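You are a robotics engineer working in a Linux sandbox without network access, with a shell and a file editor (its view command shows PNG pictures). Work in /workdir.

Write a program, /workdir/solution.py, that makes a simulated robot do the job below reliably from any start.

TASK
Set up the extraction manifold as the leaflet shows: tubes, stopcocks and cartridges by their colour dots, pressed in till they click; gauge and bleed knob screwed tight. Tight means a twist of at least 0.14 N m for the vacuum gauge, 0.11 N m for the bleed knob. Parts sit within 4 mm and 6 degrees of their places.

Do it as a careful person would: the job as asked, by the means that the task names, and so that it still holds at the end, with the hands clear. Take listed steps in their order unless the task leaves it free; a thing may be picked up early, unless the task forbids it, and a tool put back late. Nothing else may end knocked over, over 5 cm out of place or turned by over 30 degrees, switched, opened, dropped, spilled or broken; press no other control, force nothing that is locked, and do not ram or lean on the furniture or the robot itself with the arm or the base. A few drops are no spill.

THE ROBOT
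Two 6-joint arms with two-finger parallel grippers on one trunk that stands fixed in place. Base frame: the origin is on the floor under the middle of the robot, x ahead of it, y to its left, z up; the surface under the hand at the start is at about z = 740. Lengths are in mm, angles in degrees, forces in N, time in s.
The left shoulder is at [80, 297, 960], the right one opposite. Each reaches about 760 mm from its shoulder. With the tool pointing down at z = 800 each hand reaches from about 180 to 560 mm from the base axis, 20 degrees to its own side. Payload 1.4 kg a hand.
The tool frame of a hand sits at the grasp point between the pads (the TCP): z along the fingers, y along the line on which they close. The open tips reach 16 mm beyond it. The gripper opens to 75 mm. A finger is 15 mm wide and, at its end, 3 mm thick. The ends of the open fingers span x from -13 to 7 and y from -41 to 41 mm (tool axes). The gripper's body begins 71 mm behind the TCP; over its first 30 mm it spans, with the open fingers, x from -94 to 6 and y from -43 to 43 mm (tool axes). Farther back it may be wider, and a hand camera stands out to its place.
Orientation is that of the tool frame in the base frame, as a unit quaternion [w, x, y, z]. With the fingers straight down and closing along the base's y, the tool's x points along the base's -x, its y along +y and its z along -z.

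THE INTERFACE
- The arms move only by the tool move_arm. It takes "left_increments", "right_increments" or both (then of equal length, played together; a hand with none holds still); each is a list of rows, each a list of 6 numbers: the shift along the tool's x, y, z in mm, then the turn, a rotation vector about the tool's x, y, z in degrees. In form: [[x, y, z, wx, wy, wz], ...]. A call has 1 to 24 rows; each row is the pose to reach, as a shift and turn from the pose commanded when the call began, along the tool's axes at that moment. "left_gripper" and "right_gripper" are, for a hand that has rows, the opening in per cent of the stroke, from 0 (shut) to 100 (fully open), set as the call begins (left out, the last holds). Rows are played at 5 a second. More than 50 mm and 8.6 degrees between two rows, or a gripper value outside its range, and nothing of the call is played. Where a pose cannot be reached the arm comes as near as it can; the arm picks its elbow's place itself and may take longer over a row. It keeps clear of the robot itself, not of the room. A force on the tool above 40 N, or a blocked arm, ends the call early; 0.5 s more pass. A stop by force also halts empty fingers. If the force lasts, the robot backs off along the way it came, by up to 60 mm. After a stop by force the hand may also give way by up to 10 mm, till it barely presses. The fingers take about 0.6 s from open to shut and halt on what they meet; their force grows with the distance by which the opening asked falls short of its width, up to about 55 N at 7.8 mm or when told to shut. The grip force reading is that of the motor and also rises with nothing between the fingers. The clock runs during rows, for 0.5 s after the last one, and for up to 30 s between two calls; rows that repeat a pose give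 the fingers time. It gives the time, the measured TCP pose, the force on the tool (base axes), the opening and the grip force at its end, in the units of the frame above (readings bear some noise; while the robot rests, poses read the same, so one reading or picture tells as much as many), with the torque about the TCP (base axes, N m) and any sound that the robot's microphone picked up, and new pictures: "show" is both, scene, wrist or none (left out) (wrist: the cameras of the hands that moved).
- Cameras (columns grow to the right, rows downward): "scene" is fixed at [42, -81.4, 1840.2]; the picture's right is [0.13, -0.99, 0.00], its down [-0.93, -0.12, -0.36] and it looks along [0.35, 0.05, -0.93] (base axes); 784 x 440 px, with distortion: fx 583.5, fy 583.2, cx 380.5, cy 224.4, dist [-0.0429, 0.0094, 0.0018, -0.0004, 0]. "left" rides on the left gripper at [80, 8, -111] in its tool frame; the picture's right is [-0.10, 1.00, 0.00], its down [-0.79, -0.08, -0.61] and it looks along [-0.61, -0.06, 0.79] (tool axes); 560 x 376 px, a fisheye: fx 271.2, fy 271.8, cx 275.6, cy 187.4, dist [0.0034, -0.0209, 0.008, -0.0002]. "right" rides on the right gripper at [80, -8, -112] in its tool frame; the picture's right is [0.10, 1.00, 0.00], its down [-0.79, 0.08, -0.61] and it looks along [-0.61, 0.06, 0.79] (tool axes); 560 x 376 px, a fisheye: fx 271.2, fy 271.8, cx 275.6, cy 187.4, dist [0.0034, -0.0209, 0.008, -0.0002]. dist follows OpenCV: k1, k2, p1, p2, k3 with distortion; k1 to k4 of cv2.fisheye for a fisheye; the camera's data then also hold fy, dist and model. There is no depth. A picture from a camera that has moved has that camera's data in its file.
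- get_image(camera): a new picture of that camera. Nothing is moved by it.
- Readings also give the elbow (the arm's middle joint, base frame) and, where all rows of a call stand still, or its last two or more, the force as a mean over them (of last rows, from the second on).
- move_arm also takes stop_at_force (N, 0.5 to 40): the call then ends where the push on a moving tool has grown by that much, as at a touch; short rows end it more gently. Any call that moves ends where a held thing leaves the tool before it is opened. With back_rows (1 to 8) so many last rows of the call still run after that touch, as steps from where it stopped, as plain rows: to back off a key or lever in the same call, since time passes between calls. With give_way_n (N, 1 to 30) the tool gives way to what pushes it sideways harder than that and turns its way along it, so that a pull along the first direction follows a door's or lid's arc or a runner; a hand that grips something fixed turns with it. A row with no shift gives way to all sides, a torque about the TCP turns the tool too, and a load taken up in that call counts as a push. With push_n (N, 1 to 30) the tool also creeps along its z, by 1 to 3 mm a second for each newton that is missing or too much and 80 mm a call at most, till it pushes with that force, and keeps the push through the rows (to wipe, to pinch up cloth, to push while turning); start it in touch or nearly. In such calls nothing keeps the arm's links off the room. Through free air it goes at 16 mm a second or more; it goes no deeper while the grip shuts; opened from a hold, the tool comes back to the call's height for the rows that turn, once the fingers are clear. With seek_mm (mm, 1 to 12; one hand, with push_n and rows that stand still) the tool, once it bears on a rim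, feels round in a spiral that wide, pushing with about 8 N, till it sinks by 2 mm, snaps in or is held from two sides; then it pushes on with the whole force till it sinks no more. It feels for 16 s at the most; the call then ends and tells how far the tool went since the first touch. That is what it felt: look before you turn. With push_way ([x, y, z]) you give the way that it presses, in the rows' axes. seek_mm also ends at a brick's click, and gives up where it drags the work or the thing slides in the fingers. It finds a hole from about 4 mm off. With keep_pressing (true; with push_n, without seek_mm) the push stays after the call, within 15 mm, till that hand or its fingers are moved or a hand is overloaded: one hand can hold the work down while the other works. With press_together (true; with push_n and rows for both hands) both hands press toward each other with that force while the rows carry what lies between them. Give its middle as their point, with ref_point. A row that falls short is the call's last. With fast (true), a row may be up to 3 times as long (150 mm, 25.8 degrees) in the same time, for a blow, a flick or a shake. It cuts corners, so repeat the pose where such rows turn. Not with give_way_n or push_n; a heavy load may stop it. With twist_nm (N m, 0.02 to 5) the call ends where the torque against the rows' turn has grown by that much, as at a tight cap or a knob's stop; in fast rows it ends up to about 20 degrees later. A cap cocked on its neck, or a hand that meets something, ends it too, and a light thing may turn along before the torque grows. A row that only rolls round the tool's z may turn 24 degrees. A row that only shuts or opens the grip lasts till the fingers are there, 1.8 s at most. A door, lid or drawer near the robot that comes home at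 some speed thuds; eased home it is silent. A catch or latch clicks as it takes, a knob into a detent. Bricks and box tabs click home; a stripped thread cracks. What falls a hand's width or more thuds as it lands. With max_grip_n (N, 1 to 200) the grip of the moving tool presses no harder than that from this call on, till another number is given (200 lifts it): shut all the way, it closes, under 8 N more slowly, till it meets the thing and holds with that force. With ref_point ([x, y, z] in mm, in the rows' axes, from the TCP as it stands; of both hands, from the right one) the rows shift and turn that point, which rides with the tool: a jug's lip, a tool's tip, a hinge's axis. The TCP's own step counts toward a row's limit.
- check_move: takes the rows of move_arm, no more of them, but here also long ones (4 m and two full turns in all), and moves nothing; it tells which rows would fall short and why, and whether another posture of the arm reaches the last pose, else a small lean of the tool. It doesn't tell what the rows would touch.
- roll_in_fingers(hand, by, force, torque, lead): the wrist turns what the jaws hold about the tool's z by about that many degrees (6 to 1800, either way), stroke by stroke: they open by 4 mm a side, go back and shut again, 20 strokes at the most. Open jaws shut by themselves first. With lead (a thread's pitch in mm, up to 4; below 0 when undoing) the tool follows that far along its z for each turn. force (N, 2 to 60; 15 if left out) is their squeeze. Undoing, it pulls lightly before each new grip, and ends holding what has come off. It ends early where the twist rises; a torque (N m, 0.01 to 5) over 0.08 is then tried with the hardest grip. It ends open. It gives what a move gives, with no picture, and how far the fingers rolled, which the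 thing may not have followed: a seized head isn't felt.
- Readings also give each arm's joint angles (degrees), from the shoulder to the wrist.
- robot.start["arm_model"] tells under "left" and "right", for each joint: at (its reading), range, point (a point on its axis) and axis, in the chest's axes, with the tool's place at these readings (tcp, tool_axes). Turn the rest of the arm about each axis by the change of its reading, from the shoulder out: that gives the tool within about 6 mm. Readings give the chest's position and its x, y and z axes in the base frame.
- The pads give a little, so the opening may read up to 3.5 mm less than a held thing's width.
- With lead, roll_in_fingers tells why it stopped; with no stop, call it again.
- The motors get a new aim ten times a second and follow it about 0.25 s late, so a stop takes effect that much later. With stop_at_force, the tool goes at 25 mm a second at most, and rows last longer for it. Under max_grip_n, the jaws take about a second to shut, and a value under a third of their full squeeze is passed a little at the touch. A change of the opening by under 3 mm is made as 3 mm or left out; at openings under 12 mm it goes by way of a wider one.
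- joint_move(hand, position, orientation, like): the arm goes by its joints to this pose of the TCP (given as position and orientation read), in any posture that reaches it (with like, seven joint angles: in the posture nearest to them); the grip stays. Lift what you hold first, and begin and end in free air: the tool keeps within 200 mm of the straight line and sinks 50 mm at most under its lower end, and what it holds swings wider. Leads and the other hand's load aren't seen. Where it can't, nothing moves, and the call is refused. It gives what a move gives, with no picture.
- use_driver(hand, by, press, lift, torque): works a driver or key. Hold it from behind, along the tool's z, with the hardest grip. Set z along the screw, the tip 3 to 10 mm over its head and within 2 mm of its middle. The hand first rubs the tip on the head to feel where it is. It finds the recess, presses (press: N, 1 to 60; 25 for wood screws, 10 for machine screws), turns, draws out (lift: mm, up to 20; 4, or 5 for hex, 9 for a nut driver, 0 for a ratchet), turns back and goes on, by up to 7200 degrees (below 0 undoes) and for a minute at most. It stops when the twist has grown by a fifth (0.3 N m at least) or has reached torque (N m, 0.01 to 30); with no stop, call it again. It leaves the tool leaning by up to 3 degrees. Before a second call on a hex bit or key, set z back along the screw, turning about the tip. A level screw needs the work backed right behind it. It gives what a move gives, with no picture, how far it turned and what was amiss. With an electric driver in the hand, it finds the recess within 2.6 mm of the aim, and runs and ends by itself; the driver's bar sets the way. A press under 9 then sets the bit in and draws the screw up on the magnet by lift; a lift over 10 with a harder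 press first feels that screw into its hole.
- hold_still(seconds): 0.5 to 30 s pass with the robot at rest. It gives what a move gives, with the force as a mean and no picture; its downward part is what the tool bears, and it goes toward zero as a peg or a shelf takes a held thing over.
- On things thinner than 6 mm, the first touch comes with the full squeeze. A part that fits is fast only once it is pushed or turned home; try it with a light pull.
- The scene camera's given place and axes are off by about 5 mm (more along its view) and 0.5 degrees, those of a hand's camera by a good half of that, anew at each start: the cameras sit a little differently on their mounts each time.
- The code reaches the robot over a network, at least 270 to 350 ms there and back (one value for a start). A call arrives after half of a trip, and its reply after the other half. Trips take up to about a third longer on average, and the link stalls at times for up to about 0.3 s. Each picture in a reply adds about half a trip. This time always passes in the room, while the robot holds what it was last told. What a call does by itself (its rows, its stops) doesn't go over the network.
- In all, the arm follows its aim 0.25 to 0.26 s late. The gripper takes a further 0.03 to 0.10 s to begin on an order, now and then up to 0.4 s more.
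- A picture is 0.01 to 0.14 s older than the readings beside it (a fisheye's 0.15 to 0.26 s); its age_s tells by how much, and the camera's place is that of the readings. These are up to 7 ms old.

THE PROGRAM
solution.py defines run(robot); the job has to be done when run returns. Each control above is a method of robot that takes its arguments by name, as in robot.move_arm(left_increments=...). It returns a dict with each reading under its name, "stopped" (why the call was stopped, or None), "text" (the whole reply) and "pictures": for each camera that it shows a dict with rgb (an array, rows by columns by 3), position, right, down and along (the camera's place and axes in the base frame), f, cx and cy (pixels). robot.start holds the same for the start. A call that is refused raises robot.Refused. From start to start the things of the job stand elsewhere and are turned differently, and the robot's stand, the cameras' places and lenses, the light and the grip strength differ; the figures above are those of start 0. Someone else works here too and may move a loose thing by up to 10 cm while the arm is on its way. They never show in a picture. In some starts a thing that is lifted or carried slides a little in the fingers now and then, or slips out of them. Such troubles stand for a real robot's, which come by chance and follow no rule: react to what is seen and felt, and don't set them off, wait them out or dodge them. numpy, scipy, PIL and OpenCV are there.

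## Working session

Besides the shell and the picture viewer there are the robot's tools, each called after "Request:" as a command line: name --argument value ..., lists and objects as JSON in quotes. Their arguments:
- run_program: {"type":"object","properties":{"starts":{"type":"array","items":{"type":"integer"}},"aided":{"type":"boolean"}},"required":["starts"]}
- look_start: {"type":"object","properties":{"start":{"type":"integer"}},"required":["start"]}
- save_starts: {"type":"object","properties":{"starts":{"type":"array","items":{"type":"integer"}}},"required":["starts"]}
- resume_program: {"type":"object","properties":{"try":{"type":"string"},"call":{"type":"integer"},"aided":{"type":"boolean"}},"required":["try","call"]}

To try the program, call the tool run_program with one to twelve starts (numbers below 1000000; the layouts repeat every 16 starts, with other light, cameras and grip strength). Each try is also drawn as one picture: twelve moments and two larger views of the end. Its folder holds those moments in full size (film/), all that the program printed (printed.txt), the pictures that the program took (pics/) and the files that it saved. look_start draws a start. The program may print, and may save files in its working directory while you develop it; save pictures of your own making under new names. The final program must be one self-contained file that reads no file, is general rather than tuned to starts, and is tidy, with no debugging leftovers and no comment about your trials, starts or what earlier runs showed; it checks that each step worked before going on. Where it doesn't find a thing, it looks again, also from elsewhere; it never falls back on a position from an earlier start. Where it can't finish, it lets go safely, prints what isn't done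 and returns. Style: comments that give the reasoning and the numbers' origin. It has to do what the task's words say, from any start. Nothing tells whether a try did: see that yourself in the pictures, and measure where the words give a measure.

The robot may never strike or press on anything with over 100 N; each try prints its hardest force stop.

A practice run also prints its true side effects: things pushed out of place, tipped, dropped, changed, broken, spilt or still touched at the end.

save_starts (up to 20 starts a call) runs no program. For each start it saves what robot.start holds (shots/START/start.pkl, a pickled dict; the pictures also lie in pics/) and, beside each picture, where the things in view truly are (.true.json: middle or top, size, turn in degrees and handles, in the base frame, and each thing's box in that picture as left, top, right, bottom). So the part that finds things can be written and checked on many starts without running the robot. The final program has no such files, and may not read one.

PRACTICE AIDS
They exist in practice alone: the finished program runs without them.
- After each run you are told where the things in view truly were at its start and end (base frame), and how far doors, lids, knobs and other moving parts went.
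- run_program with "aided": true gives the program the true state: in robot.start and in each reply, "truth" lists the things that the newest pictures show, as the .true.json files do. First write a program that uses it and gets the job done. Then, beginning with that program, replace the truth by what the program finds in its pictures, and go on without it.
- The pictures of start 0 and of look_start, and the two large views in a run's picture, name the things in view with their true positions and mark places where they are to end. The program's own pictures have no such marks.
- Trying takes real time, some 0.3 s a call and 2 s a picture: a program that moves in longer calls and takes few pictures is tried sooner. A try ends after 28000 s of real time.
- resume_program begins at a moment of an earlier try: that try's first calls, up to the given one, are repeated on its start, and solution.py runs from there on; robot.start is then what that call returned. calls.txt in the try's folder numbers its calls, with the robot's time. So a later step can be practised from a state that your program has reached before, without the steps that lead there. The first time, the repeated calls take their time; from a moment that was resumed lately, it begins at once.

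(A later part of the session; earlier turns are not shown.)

```bash
cd /workdir; cat src/i_hands.py src/j_job.py
```

```text
# ---------------------------------------------------------------- taking and placing

# Where to try next if a part misses its hole: across and along the closing line. Across comes
# first, as only that way can a part have shifted between the pads.
ASIDE = ((0, 0), (0, 0), (1.5, 0), (-1.5, 0), (0, 1.5), (0, -1.5), (3, 0), (-3, 0), (4.5, 0), (-4.5, 0))


class Handler(Scout):
    """Takes things and puts them down, each time aiming from a picture taken just before."""

    def lower(self, arm, T, step):
        """Go down to a pose or till something bears; friction can fake a light touch, so it is tried twice."""
        for force in (6, 11):
            if arm.line(T, step, stop_at_force=force) or arm.place()[2, 3] < T[2, 3] + 6.5:
                return

    def approach(self, arm, site, frame_, opening):
        """Bring the open fingers round a thing."""
        thing = site.thing

        def at(height):
            return raised(thing.pose @ frame_, height)

        self.travel(arm, at(site.hover(frame_)), opening)
        self.confirm(arm, thing)
        if max(apart(site.at, thing.pose)) > 6:
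            raise Trouble(f'the {thing.name} is not quite where it seemed')
        if site.hover(frame_) > 36:
            arm.line(at(site.hover(frame_) - 9), 4)
        arm.line(at(18), 6)
        if thing.seat is None:
            self.confirm(arm, thing)
        self.lower(arm, at(0), 4)
        if apart(arm.place(), at(0))[0] > 7:
            thing.astray = thing.seat is None
            raise Trouble(f'the fingers do not get round the {thing.name}')

    def seize(self, arm, site, number):
        thing, table = site.thing, site.table
        frame_, width, span = table.frame[number], table.width[number], table.span[number]
        opening = site.opening(arm.hand, frame_, span)
        self.approach(arm, site, frame_, opening)
        # The pads bring a thing into the middle and square it to themselves; the rest of a miss stays.
        miss = to_row(inverse(arm.place()) @ thing.pose @ frame_) * (1, 0, 1, 0, 1, 0)
        arm.grip(0, max_grip_n=200)
        if not width - PAD_GIVE < arm.gap < span + 2.5:
            thing.astray = thing.seat is None or arm.gap < width
            arm.grip(opening)
            raise Trouble(f'the fingers missed the {thing.name}')
        arm.take(thing, from_row(miss) @ inverse(frame_), width, span)

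    def put(self, arm, site):
        """Set the held thing into a site and let go of it."""
        thing, planned, spin = arm.load, None, None

        def at(height):
            return raised(site.place() @ spin @ inverse(arm.hold), height)

        for attempt, (across, along) in enumerate(ASIDE):
            # A thing that has slid far in the fingers needs another pose of the hand.
            for _ in range(2):
                if planned is None or max(apart(planned, arm.hold)) > 6:
                    planned, (cost, spin) = arm.hold, site.spin_for(arm.hand, arm.hold, arm.span)
                    if np.isinf(cost):
                        raise Trouble(f'the {thing.name} lies badly in the hand')
                    self.travel(arm, at(site.lift))
                    if site.seat is self.world.tray:
                        self.confirm(arm, site.seat)
                    else:
                        self.match(arm.view())
            arm.line(at(site.depth + 12), 3.5)
            self.match(arm.view())
            closing = unit(at(0)[:3, 1] * (1, 1, 0))
            aside = across * np.cross(closing, EZ) + along * closing
            aim = pose(aside) @ at(0)
            # Near full stretch a small turn of the tool is a large one of the elbow, which overshoots.
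            if site.seat is self.world.lid and apart(aim, arm.place())[1] < 2.5:
                aim = pose(aside - self.offset(arm, site)) @ arm.place()
            # Short steps use up the joints' friction before the part meets the rim.
            for height in (5.5, 3, 2.5, 2):
                arm.line(raised(aim, site.depth + height), 2, stop_at_force=8)
                if height < 4 and np.hypot(*(self.offset(arm, site) - aside)[:2]) < 0.6:
                    break
            if site.seat is self.world.lid:
                arm.line(raised(aim, site.depth - 4), 1.5)
                seated = self.click_home(arm, site, trusting=attempt % 2)
            else:
                self.lower(arm, raised(aim, -4), 2 if site.depth < 30 else 4.5)
                seated = self.offset(arm, site)[2] < max(3.5, site.depth / 6)
            if seated:
                if site.seat is self.world.tank and thing.kind in VALVE_HOLES:
                    arm.press(8)
                self.release(arm, site, spin)
                return
            arm.line(raised(arm.place(), site.depth + 14 - self.offset(arm, site)[2]), 5, trust=0)
        raise Trouble(f'the {thing.name} does not go in')

    def offset(self, arm, site):
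        """How far the foot of the thing in the hand is from its place."""
        return (arm.place() @ arm.hold - site.place())[:3, 3]

    def click_home(self, arm, site, trusting):
        """Press a part into its socket till it snaps. False if it has missed the socket."""
        arm.heard = ''
        arm.press(4)
        offset = self.offset(arm, site)
        if np.hypot(*offset[:2]) > 7 or offset[2] < -4 or offset[2] > site.depth - 1 + 3 * trusting:
            return 'snap' in arm.heard
        # The fits take up to 25 N, and friction in the joints eats a quarter of what is asked.
        for force in (24, 34, 42):
            arm.press(force)
            if 'snap' in arm.heard:
                arm.load.done = True
                return True
            if self.offset(arm, site)[2] > site.depth - 2.5:
                return False
        # It is in but has not snapped. Pulling it out would lift the lid, so it stays for another press.
        return True

    def release(self, arm, site, spin):
        thing = arm.load
        frame_ = spin @ inverse(arm.hold)
        arm.load = thing.holder = None
        self.settle(thing, site, spin)
        arm.relax()
        arm.grip(site.opening(arm.hand, frame_, arm.span))
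        arm.line(raised(arm.place(), site.hover(frame_)))

    def set_down(self, arm):
        """Get rid of a held thing where it can be taken anew: in a free hole, or else on the bench."""
        thing = arm.load
        for find in (free_holes, free_spots):
            sites = find(self.world, thing)
            costs = [site.spin_for(arm.hand, arm.hold, arm.span)[0] for site in sites]
            for k in np.argsort(costs)[:2]:
                if arm.load and np.isfinite(costs[k]):
                    with contextlib.suppress(Trouble):
                        self.put(arm, sites[k])
        if arm.load:
            self.let_go(arm)

    def let_go(self, arm):
        """Lower a held thing, as it lies in the hand, onto the most open spot in reach."""
        thing, room = arm.load, bench_room(self.world, arm.load)
        joints = posture(arm.hand, tool_pose(shoulder(arm.hand) * (1, 1, 0) + (350, 0, BENCH + 150), 0, 10))
        poses = [links(arm.hand, np.r_[swing, joints[1:]])[6] for swing in range(-50, 70, 5)]
        self.travel(arm, max(poses, key=lambda T: room(footprint(thing, T @ arm.hold)).min()))
        arm.line(raised(arm.place(), -128), 5, stop_at_force=8)
        arm.lose()
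        arm.grip(STROKE)
        arm.withdraw()

    def drag(self, site):
        """Pull the lid along the bench toward where it can be lifted."""
        pull = best_drag(self.world, site)
        if pull is None:
            raise Impasse('the lid is out of reach')
        hand, frame_, hook, shift = pull
        arm, opening = self.arms[hand], 60 if hook else 32
        self.approach(arm, site, frame_, opening)
        if not hook:
            arm.grip(0, max_grip_n=30)
        # The soft wrist is set against the lid's friction of about 2 N, and a hook is kept down.
        start, force = arm.place(), 2 * unit(shift) - 1.0 * hook * EZ
        count = int(np.linalg.norm(shift) / 7) + 1
        arm.follow([straining(hand, pose(shift * k / count) @ start, force * min(1, k / 3), 16 * EZ)
                    for k in range(1, count + 1)], 0, stop_at_force=18)
        arm.relax()
        self.world.put(site.thing, pose((arm.place() - start)[:3, 3] * (1, 1, 0)) @ site.thing.pose)
        site.thing.astray = True
        arm.grip(opening)
        arm.withdraw()

    def recover(self, thing, sites):
        """Get back to empty hands and a known place for the thing."""
        for arm in self.arms.values():
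            arm.withdraw()
            if arm.load:
                self.set_down(arm)
        if thing.astray:
            self.relocate(thing, sites)

    def bring(self, thing, goals):
        """Carry a thing to one of the sites that `goals` gives, with as many stops and new tries as it needs."""
        sites, reason = goals(), 'it takes too many stops'
        for _ in range(10):
            try:
                self.recover(thing, sites)
                local = thing.pose if thing.seat is None else inverse(thing.seat.pose) @ thing.pose
                start, ends = Site(self.world, thing, thing.seat, local, thing.depth), goals()
                if not ends:
                    return
                leg = route(self.world, start, ends)
                if leg:
                    hand, number, end = leg
                    arm, sites = self.arms[hand], [start, end]
                    self.seize(arm, start, number)
                    arm.line(raised(arm.place(), start.lift))
                    self.put(arm, end)
                    if end in ends:
                        return
                elif thing is self.world.lid:
                    self.drag(start)
                else:
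                    raise Impasse(f'no hand can bring the {thing.name} to its place')
            except Impasse:
                raise
            except Trouble as trouble:
                reason = trouble
                self.world.mishaps += [arm.place() for arm in self.arms.values()]
        raise Impasse(f'gave up on the {thing.name}: {reason}')


# ---------------------------------------------------------------- the job

# Valve parts: how deep they drop before the thread takes, how deep they end, the pitch, and a
# grip that slips at about 0.35 N m. So the fingers act as a torque wrench, at twice what is asked.
THREADS = {'gauge': (4.5, 8.5, 1.25, 24), 'knob': (0, 6.5, 1.1, 26)}
# The rise of the twist, over what the joints' friction takes, that counts as tight.
TIGHT = 0.17


class Job(Handler):
    """The steps of the leaflet."""

    def __init__(self, robot):
        super().__init__(robot)
        self.reasons = {}

    def fit(self, thing, seat, place, depth):
        def goals():
            there = thing.seat is seat and not thing.astray and apart(thing.pose, seat.pose @ pose(place))[0] < 10
            return [] if there else [Site(self.world, thing, seat, pose(place), depth)]

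        self.bring(thing, goals)

    def fit_valve(self, thing):
        tank, depth = self.world.tank, THREADS[thing.kind][0]
        place = *VALVE_HOLES[thing.kind], BLOCK_TOP - depth
        self.fit(thing, tank, place, depth)
        for _ in range(3):
            self.screw(thing)
            if thing.done:
                return
            self.put(thing.holder, Site(self.world, thing, tank, pose(place), depth))
        raise Trouble(f'the thread of the {thing.name} does not take')

    def screw(self, thing):
        """Turn a valve part clockwise, stroke by stroke, till the fingers slip on it.

        After the first turn it gets a light pull; if the thread has not taken, it stays in the hand.
        """
        world, (first, last, pitch, squeeze) = self.world, THREADS[thing.kind]
        hole = pose((*VALVE_HOLES[thing.kind], BLOCK_TOP))
        hand, frame_, angle = best_stroke(Site(world, thing, world.tank, raised(hole, -last)))
        arm, width = self.arms[hand], ROUND_GRIPS[thing.kind][0]
        angles, opening = np.linspace(0, angle, int(angle / 7.5) + 2), width + 2 * SLACK
        thing.pose = world.tank.pose @ raised(hole, -first)
        self.approach(arm, Site(world, thing, world.tank, raised(hole, -first)), frame_, opening)

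        def at(angle_, depth):
            return world.tank.pose @ raised(hole, -min(depth, last)) @ spun(2, -angle_) @ frame_

        twists = [0.0] * 3
        for turned in range(0, round(360 * ((last - first) / pitch + 4)), angle):
            # In the first turn the hand runs ahead of the thread, which presses the part into it.
            depth, lead = first + pitch * turned / 360, pitch / 360 + (turned < 360) / angle
            arm.follow([at(a, depth + lead * a) for a in angles[1:]], 0.5, True, opening=0, max_grip_n=squeeze)
            twists.append(arm.torque[2])
            if abs(arm.gap - width) > PAD_GIVE:
                arm.grip(opening)
                thing.astray = True
                raise Trouble(f'the {thing.name} is no longer in its hole')
            if turned < 360 <= turned + angle and not self.holds_fast(arm):
                arm.take(thing, inverse(frame_), width, width)
                arm.withdraw()
                return
            arm.follow([at(a, depth + pitch * angle / 360) for a in angles[-2::-1]], 0, True, opening=opening)
            limit = np.clip(np.median(twists), 0, 0.08) + TIGHT
            if min(twists[-3:]) > limit:
                thing.pose, thing.depth, thing.done = world.tank.pose @ raised(hole, -last), last, True
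                arm.withdraw()
                return
            # Past the thread's length, a weak twist means that the fingers slip too soon.
            if turned > 360 * (last - first) / pitch and twists[-1] <= limit:
                squeeze = min(1.1 * squeeze, 45)
        raise Impasse(f'the {thing.name} does not get tight')

    def holds_fast(self, arm):
        start = arm.place()
        arm.line(raised(start, 9), 1.5, stop_at_force=7)
        if (arm.place() - start)[2, 3] > 5.5:
            return False
        arm.line(start, 2, trust=0)
        return True

    def fit_into_tank(self, thing, height):
        """The rack and the lid: a picture has to show them in place."""
        tank = self.world.tank
        self.fit(thing, tank, (0, 0, height), TANK_RIM - height)
        arm = min(self.arms.values(), key=lambda some: apart(some.place(), tank.pose)[0])
        for skip in range(3):
            if thing in self.match(self.look_at(apply(tank.pose, (0, 0, 140)), skip) if skip else arm.view())[1]:
                if max(apart(thing.pose, raised(tank.pose, height))) < 4:
                    thing.done = True
                    return
        raise Trouble(f'the {thing.name} does not sit right')

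    def fit_tube(self, tube):
        self.fit(tube, self.world.rack, (PORTS[tube.colour], 0, 4), RACK_TOP - 4)
        tube.done = True

    def stand_up(self, part):
        """A lying part goes into the tray first, while the lid is not yet in the way."""
        with contextlib.suppress(Trouble):
            self.bring(part, lambda: [] if part.seat else free_holes(self.world, part))

    def fit_on_lid(self, part):
        """Stopcocks and the plug go 7 mm into the lid, cartridges 8 mm into the stopcocks."""
        lid, x = self.world.lid, PORTS[part.colour or 'grey']
        height, depth = (LID_TOP + 20, 8) if part.kind == 'cartridge' else (LID_TOP - 7, 7)
        if part.kind == 'cartridge' and not any(t.kind == 'stopcock' and t.colour == part.colour for t in self.world.riders(lid)):
            raise Impasse(f'the {part.name} has no stopcock to go on')
        if part.seat is lid:
            self.press_again(part)
        else:
            self.fit(part, lid, (x, 0, height), depth)
        if not part.done:
            raise Trouble(f'the {part.name} was not heard to click')

    def press_again(self, part):
        """Press a part that stands in its socket, with the grip that suits that place best."""
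        site = Site(self.world, part, part.seat, inverse(part.seat.pose) @ part.pose, part.depth)
        cost, hand, number = transfer(site, site)
        if np.isinf(cost):
            raise Impasse(f'no hand gets at the {part.name}')
        arm, frame_ = self.arms[hand], site.table.frame[number]
        self.seize(arm, site, number)
        self.click_home(arm, site, trusting=True)
        self.release(arm, site, frame_ @ arm.hold)

    def attempt(self, step, things):
        """Do a step for each of the things; one that fails is tried again after the others."""
        for _ in range(3):
            for thing in things:
                if not thing.done:
                    try:
                        step(thing)
                    except Trouble as trouble:
                        self.reasons[thing] = trouble
        return all(thing.done for thing in things)

    def assemble(self):
        world = self.world
        # From the far port to the near one, so that nothing is carried over parts that stand already.
        tubes, cartridges, stopcocks = (sorted(world.parts[kind], key=lambda t: -PORTS[t.colour]) for kind in TRAY_ROWS)
        self.attempt(self.fit_valve, [world.gauge, world.knob])
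        if self.attempt(lambda rack: self.fit_into_tank(rack, TANK_FLOOR), [world.rack]) and self.attempt(self.fit_tube, tubes):
            for cartridge in cartridges:
                self.stand_up(cartridge)
            if self.attempt(lambda lid: self.fit_into_tank(lid, LID_HEIGHT), [world.lid]):
                self.attempt(self.fit_on_lid, [world.plug] + stopcocks)
                self.attempt(self.fit_on_lid, cartridges)

    def finish(self):
        """Empty hands, out of the way, and a word on what is left."""
        for arm in self.arms.values():
            with contextlib.suppress(Trouble):
                arm.withdraw()
                if arm.load:
                    self.set_down(arm)
                self.travel(arm, PARKED)
        world = self.world
        for thing in world.things:
            if not thing.done and thing not in (world.tank, world.tray, world.stand, world.leaflet):
                print(f'Not done: the {thing.name} ({self.reasons.get(thing, "an earlier step failed")}).')


def run(robot):
    job = Job(robot)
    try:
        job.survey()
        job.assemble()
    except Trouble as trouble:
        print(f'Stopped: {trouble}.')
    job.finish()
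```

```bash
cd /workdir; cat src/b_shapes.py src/b_things.py
```

```text
# ---------------------------------------------------------------- edges and solids

# An edge sample: its point, its direction, the way to its inner side, the change of colour on
# stepping inside, a face that must look at the camera, one that must not, how squarely the first
# must, and whether the change may as well be the other way (shiny metal, unknown background).
POINT, ALONG, INWARD, TINT, SHOWN, TURNED = (slice(k, k + 3) for k in range(0, 18, 3))
LEAST, EITHER = 18, 19
NONE = np.zeros(3)
LIGHT = np.ones(3) / 3
# Apart from LIGHT the tints sum to nothing, so they don't care how bright the background is.
TINTS = {'red': (0.8, -0.4, -0.4), 'yellow': (0.45, 0.3, -0.75), 'green': (-0.7, 1, -0.3),
         'blue': (-0.5, -0.3, 0.8), 'purple': (0.2, -1, 0.8), 'grey': (-0.5, -0.35, -0.15),
         'orange': (0.7, -0.1, -0.6), 'teal': (-1, 0.6, 0.4), 'brass': (0.5, 0.2, -0.7)}


def samples(points, along, inward, tint, shown=EZ, turned=NONE, least=0.15):
    columns = [np.broadcast_to(np.array(v, float), np.shape(points))
               for v in (points, along, inward, tint, shown, turned)]
    return np.column_stack(columns + [np.full(len(points), least), np.zeros(len(points))])


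def line(start, end, inward, tint, step=10, **faces):
    start, end = np.array(start, float), np.array(end, float)
    count = max(2, round(np.linalg.norm(end - start) / step))
    points = start + (end - start) * ((np.arange(count) + 0.5) / count)[:, None]
    return samples(points, unit(end - start), inward, tint, **faces)


def spokes(count, phase=0.0):
    angles = (np.arange(count) + phase) * 2 * np.pi / count
    return np.column_stack([np.cos(angles), np.sin(angles), 0 * angles])


def ring(centre, radius, tint, count=12, shown=EZ):
    """The outline of a flat dot or hole."""
    out = spokes(count)
    return samples(centre + radius * out, np.cross(EZ, out), -out, tint, shown)


def frame(x, y, z, tint, centre=(0, 0), skyline=True, step=10):
    """The outline of a level rectangle; as a skyline, only where no side face shows beside it."""
    half, centre = np.array([x, y, 0.0]), np.array([*centre, z], float)
    return np.vstack([line(centre + half * (out - side), centre + half * (out + side), -out, tint, step,
                           turned=out * skyline) for out, side in ((EX, EY), (-EX, EY), (EY, EX), (-EY, EX))])


def skirt(x, y, z, tint, centre=(0, 0), sides=(EX, -EX, EY, -EY)):
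    """The lower edges of a box's side faces."""
    half, centre = np.array([x, y, 0.0]), np.array([*centre, z], float)
    return np.vstack([line(centre + half * (out - np.cross(EZ, out)), centre + half * (out + np.cross(EZ, out)),
                           EZ, tint, shown=out) for out in sides])


def posts(x, y, low, high, tint, centre):
    """The upright edges of a box, where they are its outline."""
    half, centre = np.array([x, y, 0.0]), np.array([*centre, 0.0])
    return np.vstack([line(centre + half * (out + side) + low * EZ, centre + half * (out + side) + high * EZ,
                           -half * (out + side), tint, 2, shown=out, turned=side, least=0)
                      for way in (1, -1) for out, side in zip(spokes(4), spokes(4, way))])


def barrel(radius, low, high, tint, ends='bb', count=3):
    """A cylinder round z: its two flanks, and its ends as a band's border (b), free (f) or unseen."""
    out, edges = spokes(20), []
    for z, way in itertools.product(low + (high - low) * (np.arange(count) + 0.5) / count, (0.5, -0.5)):
        edges.append(samples(radius * out + z * EZ, EZ, -out, tint, spokes(20, way), spokes(20, -way), 0))
    out = spokes(14 if radius < 9 else 26)
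    for z, way, end in ((low, -EZ, ends[0]), (high, EZ, ends[1])):
        rim = radius * out + z * EZ, np.cross(EZ, out)
        if end in 'bf':
            edges.append(samples(*rim, -way, tint, out, way * (end == 'f'), 0.2))
        if end == 'f':
            edges.append(samples(*rim, -out, tint, way, out, 0))
    return np.vstack(edges)


def either(edges):
    edges[:, EITHER] = 1
    return edges


def moved(T, edges):
    edges = edges.copy()
    for part in (POINT, ALONG, INWARD, SHOWN, TURNED):
        edges[:, part] = edges[:, part] @ T[:3, :3].T
    edges[:, POINT] += T[:3, 3]
    return edges


def block(x, y, z, rounded=0.0):
    """A solid from its three ranges: its pose, half sizes and the radius of its upright edges."""
    ranges = np.array([x, y, z], float)
    return pose(ranges.mean(1)), np.ptp(ranges, axis=1) / 2, rounded


def rod(radius, low, high, x=0.0, y=0.0):
    return block((x - radius, x + radius), (y - radius, y + radius), (low, high), radius)


class Solids:
    """A set of placed solids that tells how far points are from it."""

    def __init__(self, solids):
        self.poses = np.array([s[0] for s in solids]).reshape(-1, 4, 4)
        self.halves = np.array([s[1] for s in solids]).reshape(-1, 3)
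        self.rounds = np.array([s[2] for s in solids])
        extent = np.einsum('mij,mj->mi', np.abs(self.poses[:, :3, :3]), self.halves)
        self.low, self.high = self.poses[:, :3, 3] - extent, self.poses[:, :3, 3] + extent

    def distance(self, points, within):
        """Distance of each point, below 0 inside; exact only up to `within`."""
        result = np.full(len(points), float(within))
        near = ((self.low < points.max(0) + within) & (self.high > points.min(0) - within)).all(1)
        for m in np.flatnonzero(near):
            close = np.flatnonzero(((points > self.low[m] - within) & (points < self.high[m] + within)).all(1))
            if len(close):
                over = np.abs((points[close] - self.poses[m, :3, 3]) @ self.poses[m, :3, :3]) - self.halves[m]
                a, b = over[:, 0] + self.rounds[m], over[:, 1] + self.rounds[m]
                a, b = outside(a, b) - self.rounds[m], over[:, 2]
                result[close] = np.minimum(result[close], outside(a, b))
        return result


def outside(a, b):
    return np.hypot(np.maximum(a, 0), np.maximum(b, 0)) + np.minimum(np.maximum(a, b), 0)


# ---------------------------------------------------------------- the kit

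# Frames: x runs from the red dot to the grey one, dots and levers face -y, z = 0 is the foot.
# The sizes were measured on the kit with the cameras.
COLOURS = ('red', 'yellow', 'green', 'blue', 'purple')
PORTS = dict(zip(COLOURS + ('grey',), 36 * (np.arange(6) - 2.5)))
TANK_FLOOR, TANK_RIM, BLOCK_TOP, RACK_TOP, LID_UNDER, LID_TOP, TRAY_TOP = 10, 122, 32, 60, 20, 42, 30
LID_HEIGHT = 104
VALVE_HOLES = {'gauge': (-32, -93.3), 'knob': (32, -93.3)}
# Rows of the tray: their y, the height of a part's foot in them, and the radius of their holes.
TRAY_ROWS = {'tube': (48, 4, 8.8), 'cartridge': (0, 4, 8.8), 'stopcock': (-48, 22, 2.6)}
TRAY_X = 42 * (np.arange(6) - 2.5)
# The coloured band of a part: its radius, and the heights between which it lies.
BANDS = {'tube': (8.1, 78.2, 96), 'cartridge': (7.8, 44.4, 64), 'stopcock': (5.9, 26, 34.7)}
# Parts that are the same at any spin about their axis.
SPINNING = ('tube', 'cartridge', 'plug', 'gauge', 'knob')


def tank_shape():
    teal, centre = np.array(TINTS['teal']), (0, -79.7)
    edges = [frame(118.3, 45.2, TANK_RIM, teal, skyline=False), frame(111, 38, TANK_RIM, -teal, skyline=False),
             frame(56.3, 34.6, BLOCK_TOP, LIGHT, centre, step=7), skirt(56.3, 34.6, 1, LIGHT, centre, (EX, -EX, -EY)),
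             ring((*VALVE_HOLES['gauge'], BLOCK_TOP), 6.5, -LIGHT), ring((*VALVE_HOLES['knob'], BLOCK_TOP), 4, -LIGHT)]
    glass = [block((-118.3, 118.3), y, (0, TANK_RIM)) for y in ((-45.2, -38), (38, 45.2))]
    glass += [block(x, (-45.2, 45.2), (0, TANK_RIM)) for x in ((-118.3, -111), (111, 118.3))]
    solids = [block((-56.3, 56.3), (-114.3, -45), (0, BLOCK_TOP)), block((56, 86), (-85, -74), (10, 22))]
    return edges, solids, glass


def rack_shape():
    edges = [frame(109, 36.3, RACK_TOP, LIGHT), skirt(109, 36.3, 0, LIGHT, sides=(EX, -EX))]
    for colour, x in PORTS.items():
        edges += [ring((x, -24.2, RACK_TOP), 6.7, TINTS[colour], 10), ring((x, 0, RACK_TOP), 8.5, -LIGHT, 10)]
    return edges, [block((-109, 109), (-36, 36), (0, RACK_TOP)), block((-3, 3), (-15, 15), (RACK_TOP, 108))], []


def lid_shape():
    edges = [frame(122, 48, 30, LIGHT), skirt(122, 48, LID_UNDER, LIGHT), frame(109, 12.2, LID_TOP, (-0.6, -0.6, 1.3))]
    for colour, x in PORTS.items():
        edges += [ring((x, -29.2, 30), 7.6, TINTS[colour], 10), ring((x, 0, LID_TOP), 2.8, -LIGHT, 8)]
    solids = [block((-122, 122), (-48, 48), (LID_UNDER, 30)), block((-109, 109), (-12, 12), (30, LID_TOP))]
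    return edges, solids, [block((-109, 109), (-36, 36), (0, LID_UNDER))]


def tray_shape():
    return [frame(128, 70, TRAY_TOP, LIGHT, skyline=False)], [block((-128, 128), (-70, 70), (0, TRAY_TOP))], []


def stand_shape():
    edges = [frame(65, 28, 15, LIGHT, skyline=False, step=7), ring((-32, 0, 15), 7, -LIGHT), ring((32, 0, 15), 4.4, -LIGHT)]
    return edges, [block((-65, 65), (-28, 28), (0, 15))], []


def leaflet_shape():
    sheet = spun(0, 60, (0, 0, 3))
    edges = [line((-211, 0, 0), (211, 0, 0), EY, LIGHT)]
    edges += [line((x, 0, 0), (x, 150, 0), -np.sign(x) * EX, LIGHT) for x in (-211, 211)]
    board = block((-211, 211), (0, 350), (-30, 0))
    return [moved(sheet, np.vstack(edges))], [(sheet @ board[0], *board[1:]), block((-211, 211), (0, 160), (0, 6))], []


def tube_shape(colour=None):
    edges = [barrel(8.1, 40, 100, LIGHT, '-f'), barrel(8.1, 8, 40, LIGHT, '--')]
    if colour:
        edges.append(barrel(*BANDS['tube'], TINTS[colour]))
    return edges, [], [rod(8, 0, 100)]


def cartridge_shape(colour=None):
    edges = [barrel(10.5, 72.5, 74, LIGHT, '-f', 1), barrel(7.7, 11, 44, LIGHT, '--', 5), barrel(1.9, 0, 6, LIGHT, 'f-')]
    if colour:
        edges.append(barrel(*BANDS['cartridge'], TINTS[colour]))
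    return edges, [rod(7.8, 9, 73), rod(10.5, 72.5, 74), rod(2, 0, 9)], []


def stopcock_shape(colour=None):
    edges = [ring((0, 0, 35), 2.7, -LIGHT, 8)]
    if colour:
        edges += [barrel(*BANDS['stopcock'], TINTS[colour], 'bf', 2), posts(1.5, 2, 10, 26, TINTS[colour], (0, -12))]
    return edges, [rod(6, 8, 35), rod(2, 0, 8), block((-3.5, 3.5), (-15, 0), (10, 25))], []


def plug_shape():
    return [ring((0, 0, 26), 5.7, LIGHT), barrel(5.7, 8, 25, -LIGHT, 'b-', 2)], [rod(5.7, 8, 26), rod(2, 0, 8)], []


def gauge_shape():
    edges = [ring((0, 0, 39.6), 20.7, LIGHT, 28), either(barrel(21, 18, 39.6, LIGHT, 'ff')),
             barrel(6, 0, 10, TINTS['brass'], 'f-', 2), barrel(8, 10, 18, TINTS['brass'], '-b', 2)]
    return edges, [rod(21, 18, 40), rod(9, 10, 18), rod(6, 0, 10)], []


def knob_shape():
    edges = [barrel(13, 14, 28, TINTS['orange'], 'ff'), barrel(3.8, 0, 6, TINTS['brass'], 'f-', 1),
             ring((0, 0, 13.5), 6, (-1, 0.7, 0.3), 14, -EZ)]
    return edges, [rod(13, 14, 28), rod(3.6, 0, 14)], []


SHAPES = dict(tank=tank_shape, rack=rack_shape, lid=lid_shape, tray=tray_shape, stand=stand_shape,
              leaflet=leaflet_shape, tube=tube_shape, cartridge=cartridge_shape, stopcock=stopcock_shape,
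              plug=plug_shape, gauge=gauge_shape, knob=knob_shape)


def on_side(radius, middle, slant=0.0):
    return spun(1, 90 - slant, (0, 0, radius)) @ pose((0, 0, -middle))


# The ways in which a thing can rest on the bench; those not named only stand.
RESTS = {'gauge': [pose(), on_side(21, 29), spun(1, 180, (0, 0, 40))],
         'knob': [pose(), on_side(13, 21), spun(1, 180, (0, 0, 28)), on_side(14.7, 21, 33)],
         'cartridge': [on_side(9.1, 41, 2.5)], 'tube': [on_side(8, 50)],
         'stopcock': [on_side(6, 21) @ spun(2, roll) for roll in (-15, -90, -165)], 'plug': [on_side(5.7, 17)]}


class Thing:
    """A part of the kit and what is known of it."""

    def __init__(self, kind, colour=None):
        self.kind = kind
        self.pose = None
        self.seat, self.depth = None, 0.0
        self.holder = None
        self.astray = self.vouched = self.done = False
        self.paint(colour)

    def paint(self, colour):
        self.colour = colour
        self.name = f'{colour} {self.kind}' if colour else self.kind
        edges, self.opaque, self.clear = SHAPES[self.kind](*[colour] * (self.kind in TRAY_ROWS))
        self.edges = np.vstack(edges)

    def solids(self, at=None, clear=True):
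        at = self.pose if at is None else at
        return [(at @ T, half, rounded) for T, half, rounded in self.opaque + self.clear * clear]

    def is_round(self):
        """Whether it stands so that turning it on the bench changes nothing."""
        return self.kind in SPINNING and abs(self.pose[2, 2]) > 0.9

    def marks(self):
        """Points of the thing by whose colour it can be picked out of a picture."""
        if self.kind in ('rack', 'lid'):
            y, z = (-24.2, RACK_TOP) if self.kind == 'rack' else (-29.2, 30)
            return [((PORTS[colour], y, z), colour) for colour in ('red', 'green', 'purple')]
        if self.kind in BANDS:
            return [((0, 0, np.mean(BANDS[self.kind][1:])), self.colour)]
        return dict(tank=[((0, -41.6, TANK_RIM), 'teal'), ((0, 41.6, TANK_RIM), 'teal')],
                    tray=[((105, 20, TRAY_TOP), 'pale')], stand=[((0, 0, 15), 'pale')],
                    leaflet=[((0, 5, 12), 'pale')], plug=[((0, 0, 17), 'pale')],
                    gauge=[((0, 0, 39), 'pale'), ((0, 0, 8), 'yellow')], knob=[((0, 0, 21), 'orange')])[self.kind]
```

```bash
cd /workdir; cat src/f_plan.py
```

```text
# ---------------------------------------------------------------- planning grips

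# Round parts: the width between the pads, the width to open for, and places to hold them: the
# height in the part, how far beyond the TCP it lies (the tips end at 16), and a cost.
ROUND_GRIPS = {'tube': (16, 16, ((90, 7, 0), (93, 9, 1), (70, 5, 2), (88, 11, 3), (50, 11, 4))),
               'cartridge': (15.6, 21, ((45, 6, 0), (36, 8, 1), (70, 4, 4), (45, 11, 3), (58, 11, 4), (25, 11, 4),
                                        (45, 13, 6), (68, 13, 7))),
               'stopcock': (12, 12, ((29, 7, 0), (31, 11, 3))), 'plug': (11.4, 11.4, ((20, 9, 0), (21, 12, 3))),
               'gauge': (42, 42, ((30, 4, 0), (30, 9, 1), (37, 4, 2), (34, 11, 3))),
               'knob': (26, 26, ((22, 8, 0), (25, 9, 1), (22, 11, 2), (18, 11, 3)))}
# The fingers open by twice the hand's usual miss on each side, at the least.
SLACK = 3.0
# Costs rank plans by their risk: an easy carry has about 7, and a stop on the way adds this much.
STOPOVER = 12.0


@functools.cache
def grips(kind):
    """All grips on a kind of thing, each with the tool's pose in the thing's frame.

    Grips that differ only by a spin of a round thing share their key.
    """
    if kind == 'rack':
        rows = [(azimuth, lean, 0, 0, 97, 4, width, width, 8 * (width > 6) + abs(lean - 15) / 30)
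                for azimuth, width in ((90, 6), (270, 6), (0, 30), (180, 30)) for lean in range(-20, 56, 5)]
    elif kind == 'lid':
        rows = [(azimuth, lean, 0, x, 32 + tip_drop(lean, 9), 9, 24, 24, (x / 12) ** 2 + abs(lean) / 15)
                for azimuth in (0, 180) for lean in range(-20, 56, 5) for x in (0, -12, 12, -24, 24)]
    else:
        width, span, places = ROUND_GRIPS[kind]
        # A stopcock has ten flats, and turns in the fingers unless two of them meet the pads.
        azimuths = range(0, 360, 9 if kind == 'stopcock' else 10)
        rows = [(azimuth, lean, tilt, 0, height, beyond, width, span + abs(tilt) / 3,
                 cost + min(abs(lean - 20) / 15, 4) + abs(tilt) / 4 + 3 * (kind == 'stopcock' and azimuth % 36 > 0))
                for lean in range(-180, 180, 5) for height, beyond, cost in places
                for tilt in (range(-30, 31, 10) if kind in VALVE_HOLES and abs(lean) < 75 else (0, -13, 13)[:1 + 2 * (beyond > 12)])
                for azimuth in azimuths]
    azimuth, lean, tilt, x, height, beyond, width, span, cost = np.array(rows, float).T
    axes = turn(2, azimuth) @ turn(0, tilt) @ turn(1, 180 - lean)
    key = np.arange(len(rows)) // (36 if kind in SPINNING else 1)
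    return SimpleNamespace(frame=pose(np.column_stack([x, 0 * x, height]), axes) @ pose(np.outer(-beyond, EZ)),
                           lean=lean, tilt=tilt, height=height, width=width, span=span, cost=cost, key=key)


def tip_drop(lean, beyond):
    """How far the tips' lowest corner is under a point on the tool's axis."""
    return 7.5 * abs(np.sin(np.radians(lean))) + (16 - beyond) * np.cos(np.radians(lean))


def clearance(hand, joints, gap, solids, load=None, within=25.0):
    """How far the arm, and the balls of its load in the tool's frame, are from the solids."""
    frames = links(hand, joints)
    parts = [(frames[6], part) for part in (*hand_balls(hand, round(gap)), load) if part is not None]
    for T, part in parts + [(frames[k], part) for k, part in ARM_BALLS.items()]:
        gaps = solids.distance(apply(T, part[:, :3]), max(within, 0) + part[:, 3].max() + 1)
        within = min(within, (gaps - part[:, 3]).min())
    return within


def rough_clearance(hand, poses, gaps, solids):
    """The same for many tool poses at once, from the hand's corners alone."""
    corners = [(7.5, 2.7, 16), (-7, 2.7, 16), (7.5, 13, -24), (-39, 13, -24), (-23, 6.5, -4), (-58, 26, -47), (7.5, 26, -47)]
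    fixed = [(x, y, z, 3) for x in (-94, -44, 6) for y in (-43, 0, 43) for z in (-62, -92) if x == -94 or y and z == -62]
    fixed = np.array(fixed + [(-OFFSET, 0, -180, 38), (84, -8 * SIDE[hand], -117, 26)])
    fingers = corners + np.outer(gaps / 2, EY)[:, None]
    points = np.concatenate([fingers, fingers * (1, -1, 1), np.tile(fixed[:, :3], (len(poses), 1, 1))], 1)
    points = points @ poses[:, :3, :3].transpose(0, 2, 1) + poses[:, None, :3, 3]
    radii = np.r_[np.zeros(2 * len(corners)), fixed[:, 3]]
    return np.min([(solids.distance(points[:, some].reshape(-1, 3), 8 + radii[some].max()).reshape(len(poses), -1)
                    - radii[some]).min(1) for some in (radii < 5, radii > 5)], 0).clip(max=8)


def strain(joints):
    """A cost for postures near the joints' ends or with the elbow nearly straight."""
    twisted = np.abs(joints[..., 5]) + np.abs(joints[..., 4] - 90)
    return 4 * (np.maximum(0, 1 - leeway(joints) / 20) ** 2).sum(-1) + twisted / 60


def tightness(room):
    return 20 / (np.maximum(room, -1.9) + 2)


class Site:
    """A pose in which a thing is taken or put, and the grips that a hand can use there.

    The pose is given in the frame of the seat, if there is one; the thing sits `depth` deep in it.
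    """

    def __init__(self, world, thing, seat, local, depth=0.0):
        self.thing, self.seat, self.local, self.depth = thing, seat, local, depth
        self.at, self.lift = self.place(), max(depth + 15, 30)
        self.others, self.own = world.obstacles([thing]), Solids(thing.solids(self.at))
        self.table, self.bad_luck, self.guesses, self.checked = grips(thing.kind), world.bad_luck, {}, {}

    def place(self):
        return self.local if self.seat is None else self.seat.pose @ self.local

    def hover(self, frame):
        """The height over a grip from which the tips are well above the thing."""
        return max(self.lift, self.own.high[:, 2].max() + 14 - apply(self.at @ frame, (0, 0, 16))[2])

    def awkward(self, poses):
        return 8 * np.abs(poses[..., 2, 1]) + self.bad_luck(poses)

    def guess(self, hand):
        """A hopeful cost of each grip, from the joints and the hand's corners."""
        if hand not in self.guesses:
            _, slope, rise = (self.at[2, :3] @ self.table.frame[:, :3, :3]).T
            some = np.flatnonzero((rise < -0.25) & (np.abs(slope) < 0.52))
            poses = self.at @ self.table.frame[some]
            low, high = posture(hand, poses), posture(hand, raised(poses, self.lift))
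            able = np.minimum(leeway(low), leeway(high)).min(1) > 3
            some, costs = some[able], np.full(len(slope), np.inf)
            if len(some):
                room = rough_clearance(hand, poses[able], self.table.span[some] + 2 * SLACK, self.others)
                costs[some] = (np.where(room > 0.8, tightness(room), np.inf) + strain(low[able]) + strain(high[able]) / 2
                               + self.awkward(poses[able]) + self.table.cost[some] / 2)
            self.guesses[hand] = costs.reshape(self.table.key[-1] + 1, -1)
        return self.guesses[hand]

    def cost(self, hand, frame, gap, least=0.8):
        """The cost of the open hand's way straight down to a grip; endless if it has less room than asked."""
        heights = [height for height in (0, 8, 18, 30, 50, 75, 100) if height < self.hover(frame) - 4]
        way = posture(hand, pose(np.outer(heights + [self.hover(frame)], EZ)) @ self.at @ frame)
        room = 8.0 if leeway(way).min() > 1.5 + least else -np.inf
        for joints in way:
            if room < least or clearance(hand, joints, gap, self.own, within=2) < least:
                return np.inf
            room = clearance(hand, joints, gap, self.others, within=room)
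        cost = tightness(room) + strain(way[0]) + strain(way[-1]) / 2 + self.awkward(self.at @ frame)
        return cost if room >= least else np.inf

    def best(self, hand, key):
        """The cost and number of the best grip with this key."""
        if (hand, key) not in self.checked:
            guesses, best = self.guess(hand)[key], (np.inf, 0)
            for k in np.argsort(guesses)[:8]:
                if guesses[k] < best[0] - 0.5:
                    number = key * len(guesses) + k
                    cost = self.cost(hand, self.table.frame[number], self.table.span[number] + 2 * SLACK)
                    best = min(best, (cost + self.table.cost[number] / 2, number))
            self.checked[hand, key] = best
        return self.checked[hand, key]

    def opening(self, hand, frame, span):
        """As wide as the fingers can open here without coming much nearer to anything."""
        narrow = self.cost(hand, frame, span + 2 * SLACK, -1.5)
        wider = [span + 2 * slack for slack in (8, 6, 4.5)]
        return next((gap for gap in wider if self.cost(hand, frame, gap, -1.5) < narrow + 0.7), span + 2 * SLACK)

    def spin_for(self, hand, hold, span):
        """The cost and the spin of the best way to put the thing here as it now lies in the hand."""
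        spins = spun(2, np.arange(0, 360 if self.thing.kind in SPINNING else 1, 5.0))
        poses = self.at @ spins @ inverse(hold)
        joints, gap, best = posture(hand, poses), span + 2 * SLACK, (np.inf, 0)
        guesses = (tightness(rough_clearance(hand, poses, np.full(len(poses), gap), self.others)) + 1.5 * strain(joints)
                   + self.awkward(poses) + np.where(leeway(joints).min(1) > 0, 0, np.inf))
        for k in np.argsort(guesses):
            if guesses[k] < best[0] - 0.3:
                best = min(best, (self.cost(hand, spins[k] @ inverse(hold), gap, -1.5), k))
        return best[0], spins[best[1]]


def transfer(start, end):
    """The best way to carry a thing from one site to another in one grip: cost, hand, grip's number."""
    guesses = np.array([start.guess(hand).min(1) + end.guess(hand).min(1) for hand in HANDS])
    best = np.inf, HANDS[0], 0
    for count, cell in enumerate(np.argsort(guesses, axis=None)[:120]):
        # The longer the search has gone on, the more a grip must promise to be worth a check.
        if guesses.flat[cell] >= best[0] - count / 8:
            break
        hand, key = HANDS[cell // guesses.shape[1]], cell % guesses.shape[1]
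        cost, number = start.best(hand, key)
        if cost < best[0]:
            best = min(best, (cost + end.best(hand, key)[0], hand, number))
    return best


def best_stroke(site):
    """The grip from which a hand turns a valve part farthest: hand, tool's pose in the part, angle."""
    table, ranked = site.table, []
    usable = (table.lean % 10 == 0) & (np.abs(table.lean - 15) < 50) & (table.tilt == 0)
    for hand, key in itertools.product(HANDS, np.unique(table.key[usable & np.isin(table.height, (25, 30))])):
        costs, frames = site.guess(hand)[key].copy(), table.frame[table.key == key]
        gap = table.span[table.key == key][0] + 2 * SLACK
        for k in np.flatnonzero(np.isfinite(costs)):
            if clearance(hand, posture(hand, site.at @ frames[k]), gap, site.others, within=5) < 3.5:
                costs[k] = np.inf
        for k in np.flatnonzero(np.isfinite(costs)):
            worst = np.maximum.accumulate(costs[k - np.arange(15)])
            # Gripping and letting go take as long as turning by 60 degrees and back.
            merits = 100 * np.arange(15) / (np.arange(15) + 6) - 1.5 * worst - 20 * frames[k][2, 0] ** 2
            ranked.append((merits.max(), hand, frames[k], gap, 10 * merits.argmax()))
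    for _, hand, frame_, gap, angle in sorted(ranked, key=lambda entry: -entry[0]):
        if angle >= 20 and np.isfinite(site.cost(hand, frame_, gap)):
            return hand, frame_, angle
    raise Trouble(f'no hand can turn the {site.thing.name}')


# ---------------------------------------------------------------- planning ways

# All joints but the first, with the hand drawn in and high over everything on the bench.
TUCKED = (5, 100, 55, 90, 0)


def cheapest_chain(costs, true_cost, rounds):
    """The cheapest chain from node 0 to node 1. The costs are hopes: only promising legs are checked."""
    checked = set()
    for _ in range(rounds):
        before = dijkstra(costs, indices=1, return_predecessors=True)[1]
        if before[0] < 0:
            break
        chain = [0]
        while chain[-1] != 1:
            chain.append(before[chain[-1]])
        fresh = [leg for leg in zip(chain, chain[1:]) if leg not in checked]
        if not fresh:
            return chain
        for leg in fresh:
            checked.add(leg)
            costs[leg] = costs[leg[::-1]] = true_cost(*leg)
            if np.isinf(costs[leg]):
                break
    return None


def bench_room(world, thing):
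    """A function that tells how far points of the bench are from other things and from its edges."""
    cells = np.stack(np.meshgrid(np.arange(*AREA[0], 4.0), np.arange(*AREA[1], 4.0), BENCH, indexing='ij'), -1)[:, :, 0]
    solids = Solids([s for t in world.placed([thing]) for s in t.solids()])
    room = np.min([solids.distance(cells.reshape(-1, 3) + height * EZ, 70) for height in (5, 25)], 0)
    # The bench is known to reach a little beyond where things stood on it.
    inside = np.minimum(cells[..., :2] - world.borders[0], world.borders[1] - cells[..., :2]).min(-1)
    room = np.minimum(room.reshape(cells.shape[:2]), np.minimum(inside + 40, cells[..., 0] - 195))

    def lookup(points):
        index = np.clip(np.rint((points[..., :2] - cells[0, 0, :2]) / 4).astype(int), 0, np.array(room.shape) - 1)
        return room[index[..., 0], index[..., 1]]

    return lookup


def footprint(thing, at):
    points = skin(thing.solids(at))[:, :2]
    return points[np.unique(np.rint(points / 12), axis=0, return_index=True)[1]]


def free_holes(world, thing):
    """Sites in the holes of the tray, and for a tube of the rack, in which nothing stands."""
    rows = {'tube': ('tube', 'cartridge'), 'cartridge': ('tube', 'cartridge'), 'stopcock': ('stopcock',), 'plug': ('stopcock',)}
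    holes = [(world.tray, (x, *TRAY_ROWS[row][:2]), TRAY_TOP) for row in rows.get(thing.kind, ())
             for x in TRAY_X[:5 + (row == 'stopcock')]]
    holes += [(world.rack, (x, 0, 4), RACK_TOP) for x in PORTS.values() if thing.kind == 'tube']
    taken = np.array([t.pose[:3, 3] for t in world.placed()])
    return [Site(world, thing, seat, spun(2, angle, place), rim - place[2]) for seat, place, rim in holes
            if np.linalg.norm(taken - apply(seat.pose, place), axis=1).min() > 10
            for angle in ([0] if thing.kind in SPINNING else range(0, 360, 90))]


def free_spots(world, thing):
    """Sites on the open bench: handy for the one arm, for the other, for both, and near the thing."""
    room, sites = bench_room(world, thing), []
    spots = np.stack(np.meshgrid(np.arange(220, 600, 15.0), np.arange(-600, 600, 15.0), BENCH), -1).reshape(-1, 3)
    awkward = [np.abs(np.linalg.norm((spots - shoulder(hand))[:, :2], axis=1) - 360) for hand in HANDS]
    wishes = awkward + [2 * np.maximum(*awkward), np.minimum(*awkward) + np.linalg.norm(spots - thing.pose[:3, 3], axis=1)]
    for rest in RESTS.get(thing.kind, [pose()])[:2]:
        for angle in [0] if thing.kind in SPINNING and rest[2, 2] > 0.9 else range(0, 360, 30):
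            free = room(spots[:, None, :2] + footprint(thing, spun(2, angle) @ rest)).min(1)
            for k in {np.argmin(wish + np.abs(spots[:, 1]) / 10 + 3000 / np.maximum(free, 0.1)) for wish in wishes}:
                if free[k] > 12:
                    sites.append(Site(world, thing, None, spun(2, angle, spots[k]) @ rest))
    return sites


def route(world, start, goals):
    """The first leg of the best chain of carries to one of the goals: hand, grip's number, site."""
    legs = {}

    def true_cost(a, b):
        if b != 1 and (a, b) not in legs:
            legs[a, b] = transfer(sites[a], sites[b])
        return 1 if b == 1 else legs[a, b][0] + STOPOVER

    # Node 1 stands for all goals. Stopovers are only looked at if no single carry is good enough.
    for stopovers in (False, True):
        sites = [start, start] + goals
        if stopovers:
            sites += free_holes(world, start.thing) + (free_spots(world, start.thing) if start.seat is None else [])
        guesses = np.array([np.concatenate([site.guess(hand).min(1) for hand in HANDS]) for site in sites])
        costs = np.array([(guesses + row).min(1) for row in guesses]) + STOPOVER
        costs[1] = costs[:, 1] = [1 if site in goals else np.inf for site in sites]
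        chain = cheapest_chain(costs, true_cost, 40)
        if chain and (stopovers or legs[0, chain[1]][0] < STOPOVER + 10):
            return *legs[0, chain[1]][1:], sites[chain[1]]
    return None


def drag_grips():
    """Ways to pull the lid along the bench: the tool's pose in the lid, whether it hooks, a cost."""
    for azimuth, x, lean, tilt in itertools.product((0, 180), (0, -45, 45, -95, 95), range(-20, 51, 10), (0, -12, 12)):
        axes = turn(2, azimuth) @ turn(0, tilt) @ turn(1, 180 - lean)
        place = x, 0, 31.5 + tip_drop(lean, 9) + 0.28 * abs(tilt)
        yield pose(place, axes) @ pose((0, 0, -9)), False, abs(x) / 30 + abs(lean) / 15 + abs(tilt) / 2
    # Open fingers hook behind the bar with the corners on the camera's side, which reaches farthest.
    for azimuth, x, lean in itertools.product((90, -90), (0, -20, 20), range(0, 56, 5)):
        corner = x, np.sign(azimuth) * (17 + 9 * np.tan(np.radians(lean))), 33
        yield tool_pose(corner, azimuth, lean) @ pose((-7.5, 0, -16)), True, 1 + abs(x) / 10 + (lean / 16) ** 2


def best_drag(world, site):
    """A straight pull that brings the lid nearest to easy reach: hand, tool's pose in it, hook, shift."""
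    room, foot = bench_room(world, site.thing), footprint(site.thing, site.at)
    least = min(10, room(foot).min() - 3)
    grid = np.stack(np.meshgrid(*[np.arange(-30, 31)] * 2, 0, indexing='ij'), -1)[:, :, 0]
    shifts = 10 * grid @ site.at[:3, :3].T
    free = room(shifts[:, :, None, :2] + foot).min(2) > least
    radius = np.min([np.linalg.norm((site.at[:3, 3] + shifts - shoulder(hand))[..., :2], axis=2) for hand in HANDS], 0)
    # What is left to do from each place; a place that only leads on to a good one counts as good too.
    left = np.where(free, np.maximum(radius - 420, 0), np.inf)
    for _ in range(40):
        left = np.where(free, np.minimum(left, minimum_filter(left, 3) + 2), np.inf)
    rays = np.arange(1, 26)[:, None] * spokes(24)[:, None]
    cells = tuple(np.rint(rays[..., k] + 30).astype(int) for k in (0, 1))
    shifts, gains, ranked = 10 * rays @ site.at[:3, :3].T, left[30, 30] - left[cells], []
    for hand, (frame_, hook, cost) in itertools.product(HANDS, drag_grips()):
        gap = 60 if hook else 32
        if leeway(posture(hand, site.at @ frame_)).min() > 3 and np.isfinite(site.cost(hand, frame_, gap, 0.5)):
            joints = posture(hand, pose(shifts) @ site.at @ frame_)
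            able = free[cells] & (leeway(joints).min(2) > 3)
            if hook:
                able &= unit(rays) @ unit(frame_[:3, 0] * (1, 1, 0)) > 0.95
            # A pull that misses the lid's middle tends to turn it.
            lever = np.abs(np.cross(frame_[:3, 3], unit(rays))[..., 2])
            merits = np.where(np.logical_and.accumulate(able, 1), gains, -np.inf)
            for ray, k in enumerate(merits.argmax(1)):
                if merits[ray, k] > 10:
                    ranked.append((merits[ray, k] - 5 * cost - lever[ray, k] / 3, hand, frame_, hook, gap, shifts[ray, k]))
    for _, hand, frame_, hook, gap, shift in sorted(ranked, key=lambda entry: -entry[0]):
        way = posture(hand, pose(np.outer(np.linspace(0, 1, 12), shift)) @ site.at @ frame_)
        if all(clearance(hand, joints, gap, site.others, within=4) > 3 for joints in way):
            return hand, frame_, hook, shift
    return None


def sweep(hand, start, end):
    """About how far the hand's outermost points go, and how far it turns, between two postures."""
    tools = [links(hand, start + (end - start) * share)[6] for share in np.linspace(0, 1, 5)]
    corners = np.array([apply(T, [(0, 0, 16), (100, 0, -120), (-90, 0, -70)]) for T in tools])
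    return (4 * np.linalg.norm(np.diff(corners, axis=0), axis=2).max(),
            4 * max(apart(A, B)[1] for A, B in zip(tools, tools[1:])))


def find_way(hand, start, end, gap, load, solids, opening=None):
    """Postures that lead from one to the other in straight joint moves, clear of the solids.

    The shortest chain through a few postures above both ends is tried; a leg that comes too near
    to something is struck out. The margin shrinks toward the ends, to what they have themselves.
    The fingers take their new opening as the last leg begins.
    """
    def room(joints, gaps):
        return min(clearance(hand, joints, some, solids, load, 50) for some in gaps)

    def true_cost(a, b):
        length, share = sweep(hand, vias[a], vias[b])[0] + 1, 0.0
        while share < 1:
            joints = vias[a] + (vias[b] - vias[a]) * share
            place = links(hand, joints)[6][:3, 3]
            spare = room(joints, [gap] if b != 1 or opening is None else [opening] + [gap] * bool(share * length < 60))
            spare -= min(margin, *[own - 1 + growth * np.linalg.norm(place - T[:3, 3]) for T, own in ends])
            if spare < 0:
                return np.inf
            share += max(spare, 5) / length
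        return costs[a, b]

    ends = [(links(hand, joints)[6], room(joints, [some])) for joints, some in ((start, gap), (end, opening or gap))]
    nodes = [np.r_[joints[0], TUCKED] for joints in (start, end)]
    for (T, _), height, back in itertools.product(ends, (35, 70, 120, 180, 250), (0, 0.6, 1.5)):
        inward = unit((shoulder(hand) - T[:3, 3]) * (1, 1, 0))
        nodes.append(posture(hand, pose(height * (EZ + back * inward)) @ T))
    random = np.random.default_rng(0)
    for margin, growth, extra in ((22, 0.12, 0), (12, 0.12, 1), (5, 0.02, 2)):
        vias = np.vstack([nodes] + [nodes + random.normal(0, (6, 6, 6, 15, 15, 25), np.shape(nodes)) for _ in range(extra)])
        vias = np.vstack([start, end, np.clip(vias, LIMITS[:, 0] + 4, LIMITS[:, 1] - 4)])
        costs = np.linalg.norm((vias[:, None] - vias) * (8, 8, 7, 4, 3, 2), axis=2) + 30
        chain = cheapest_chain(costs, true_cost, 400)
        if chain:
            return vias[chain]
    raise Trouble('there is no free way for the arm')
```

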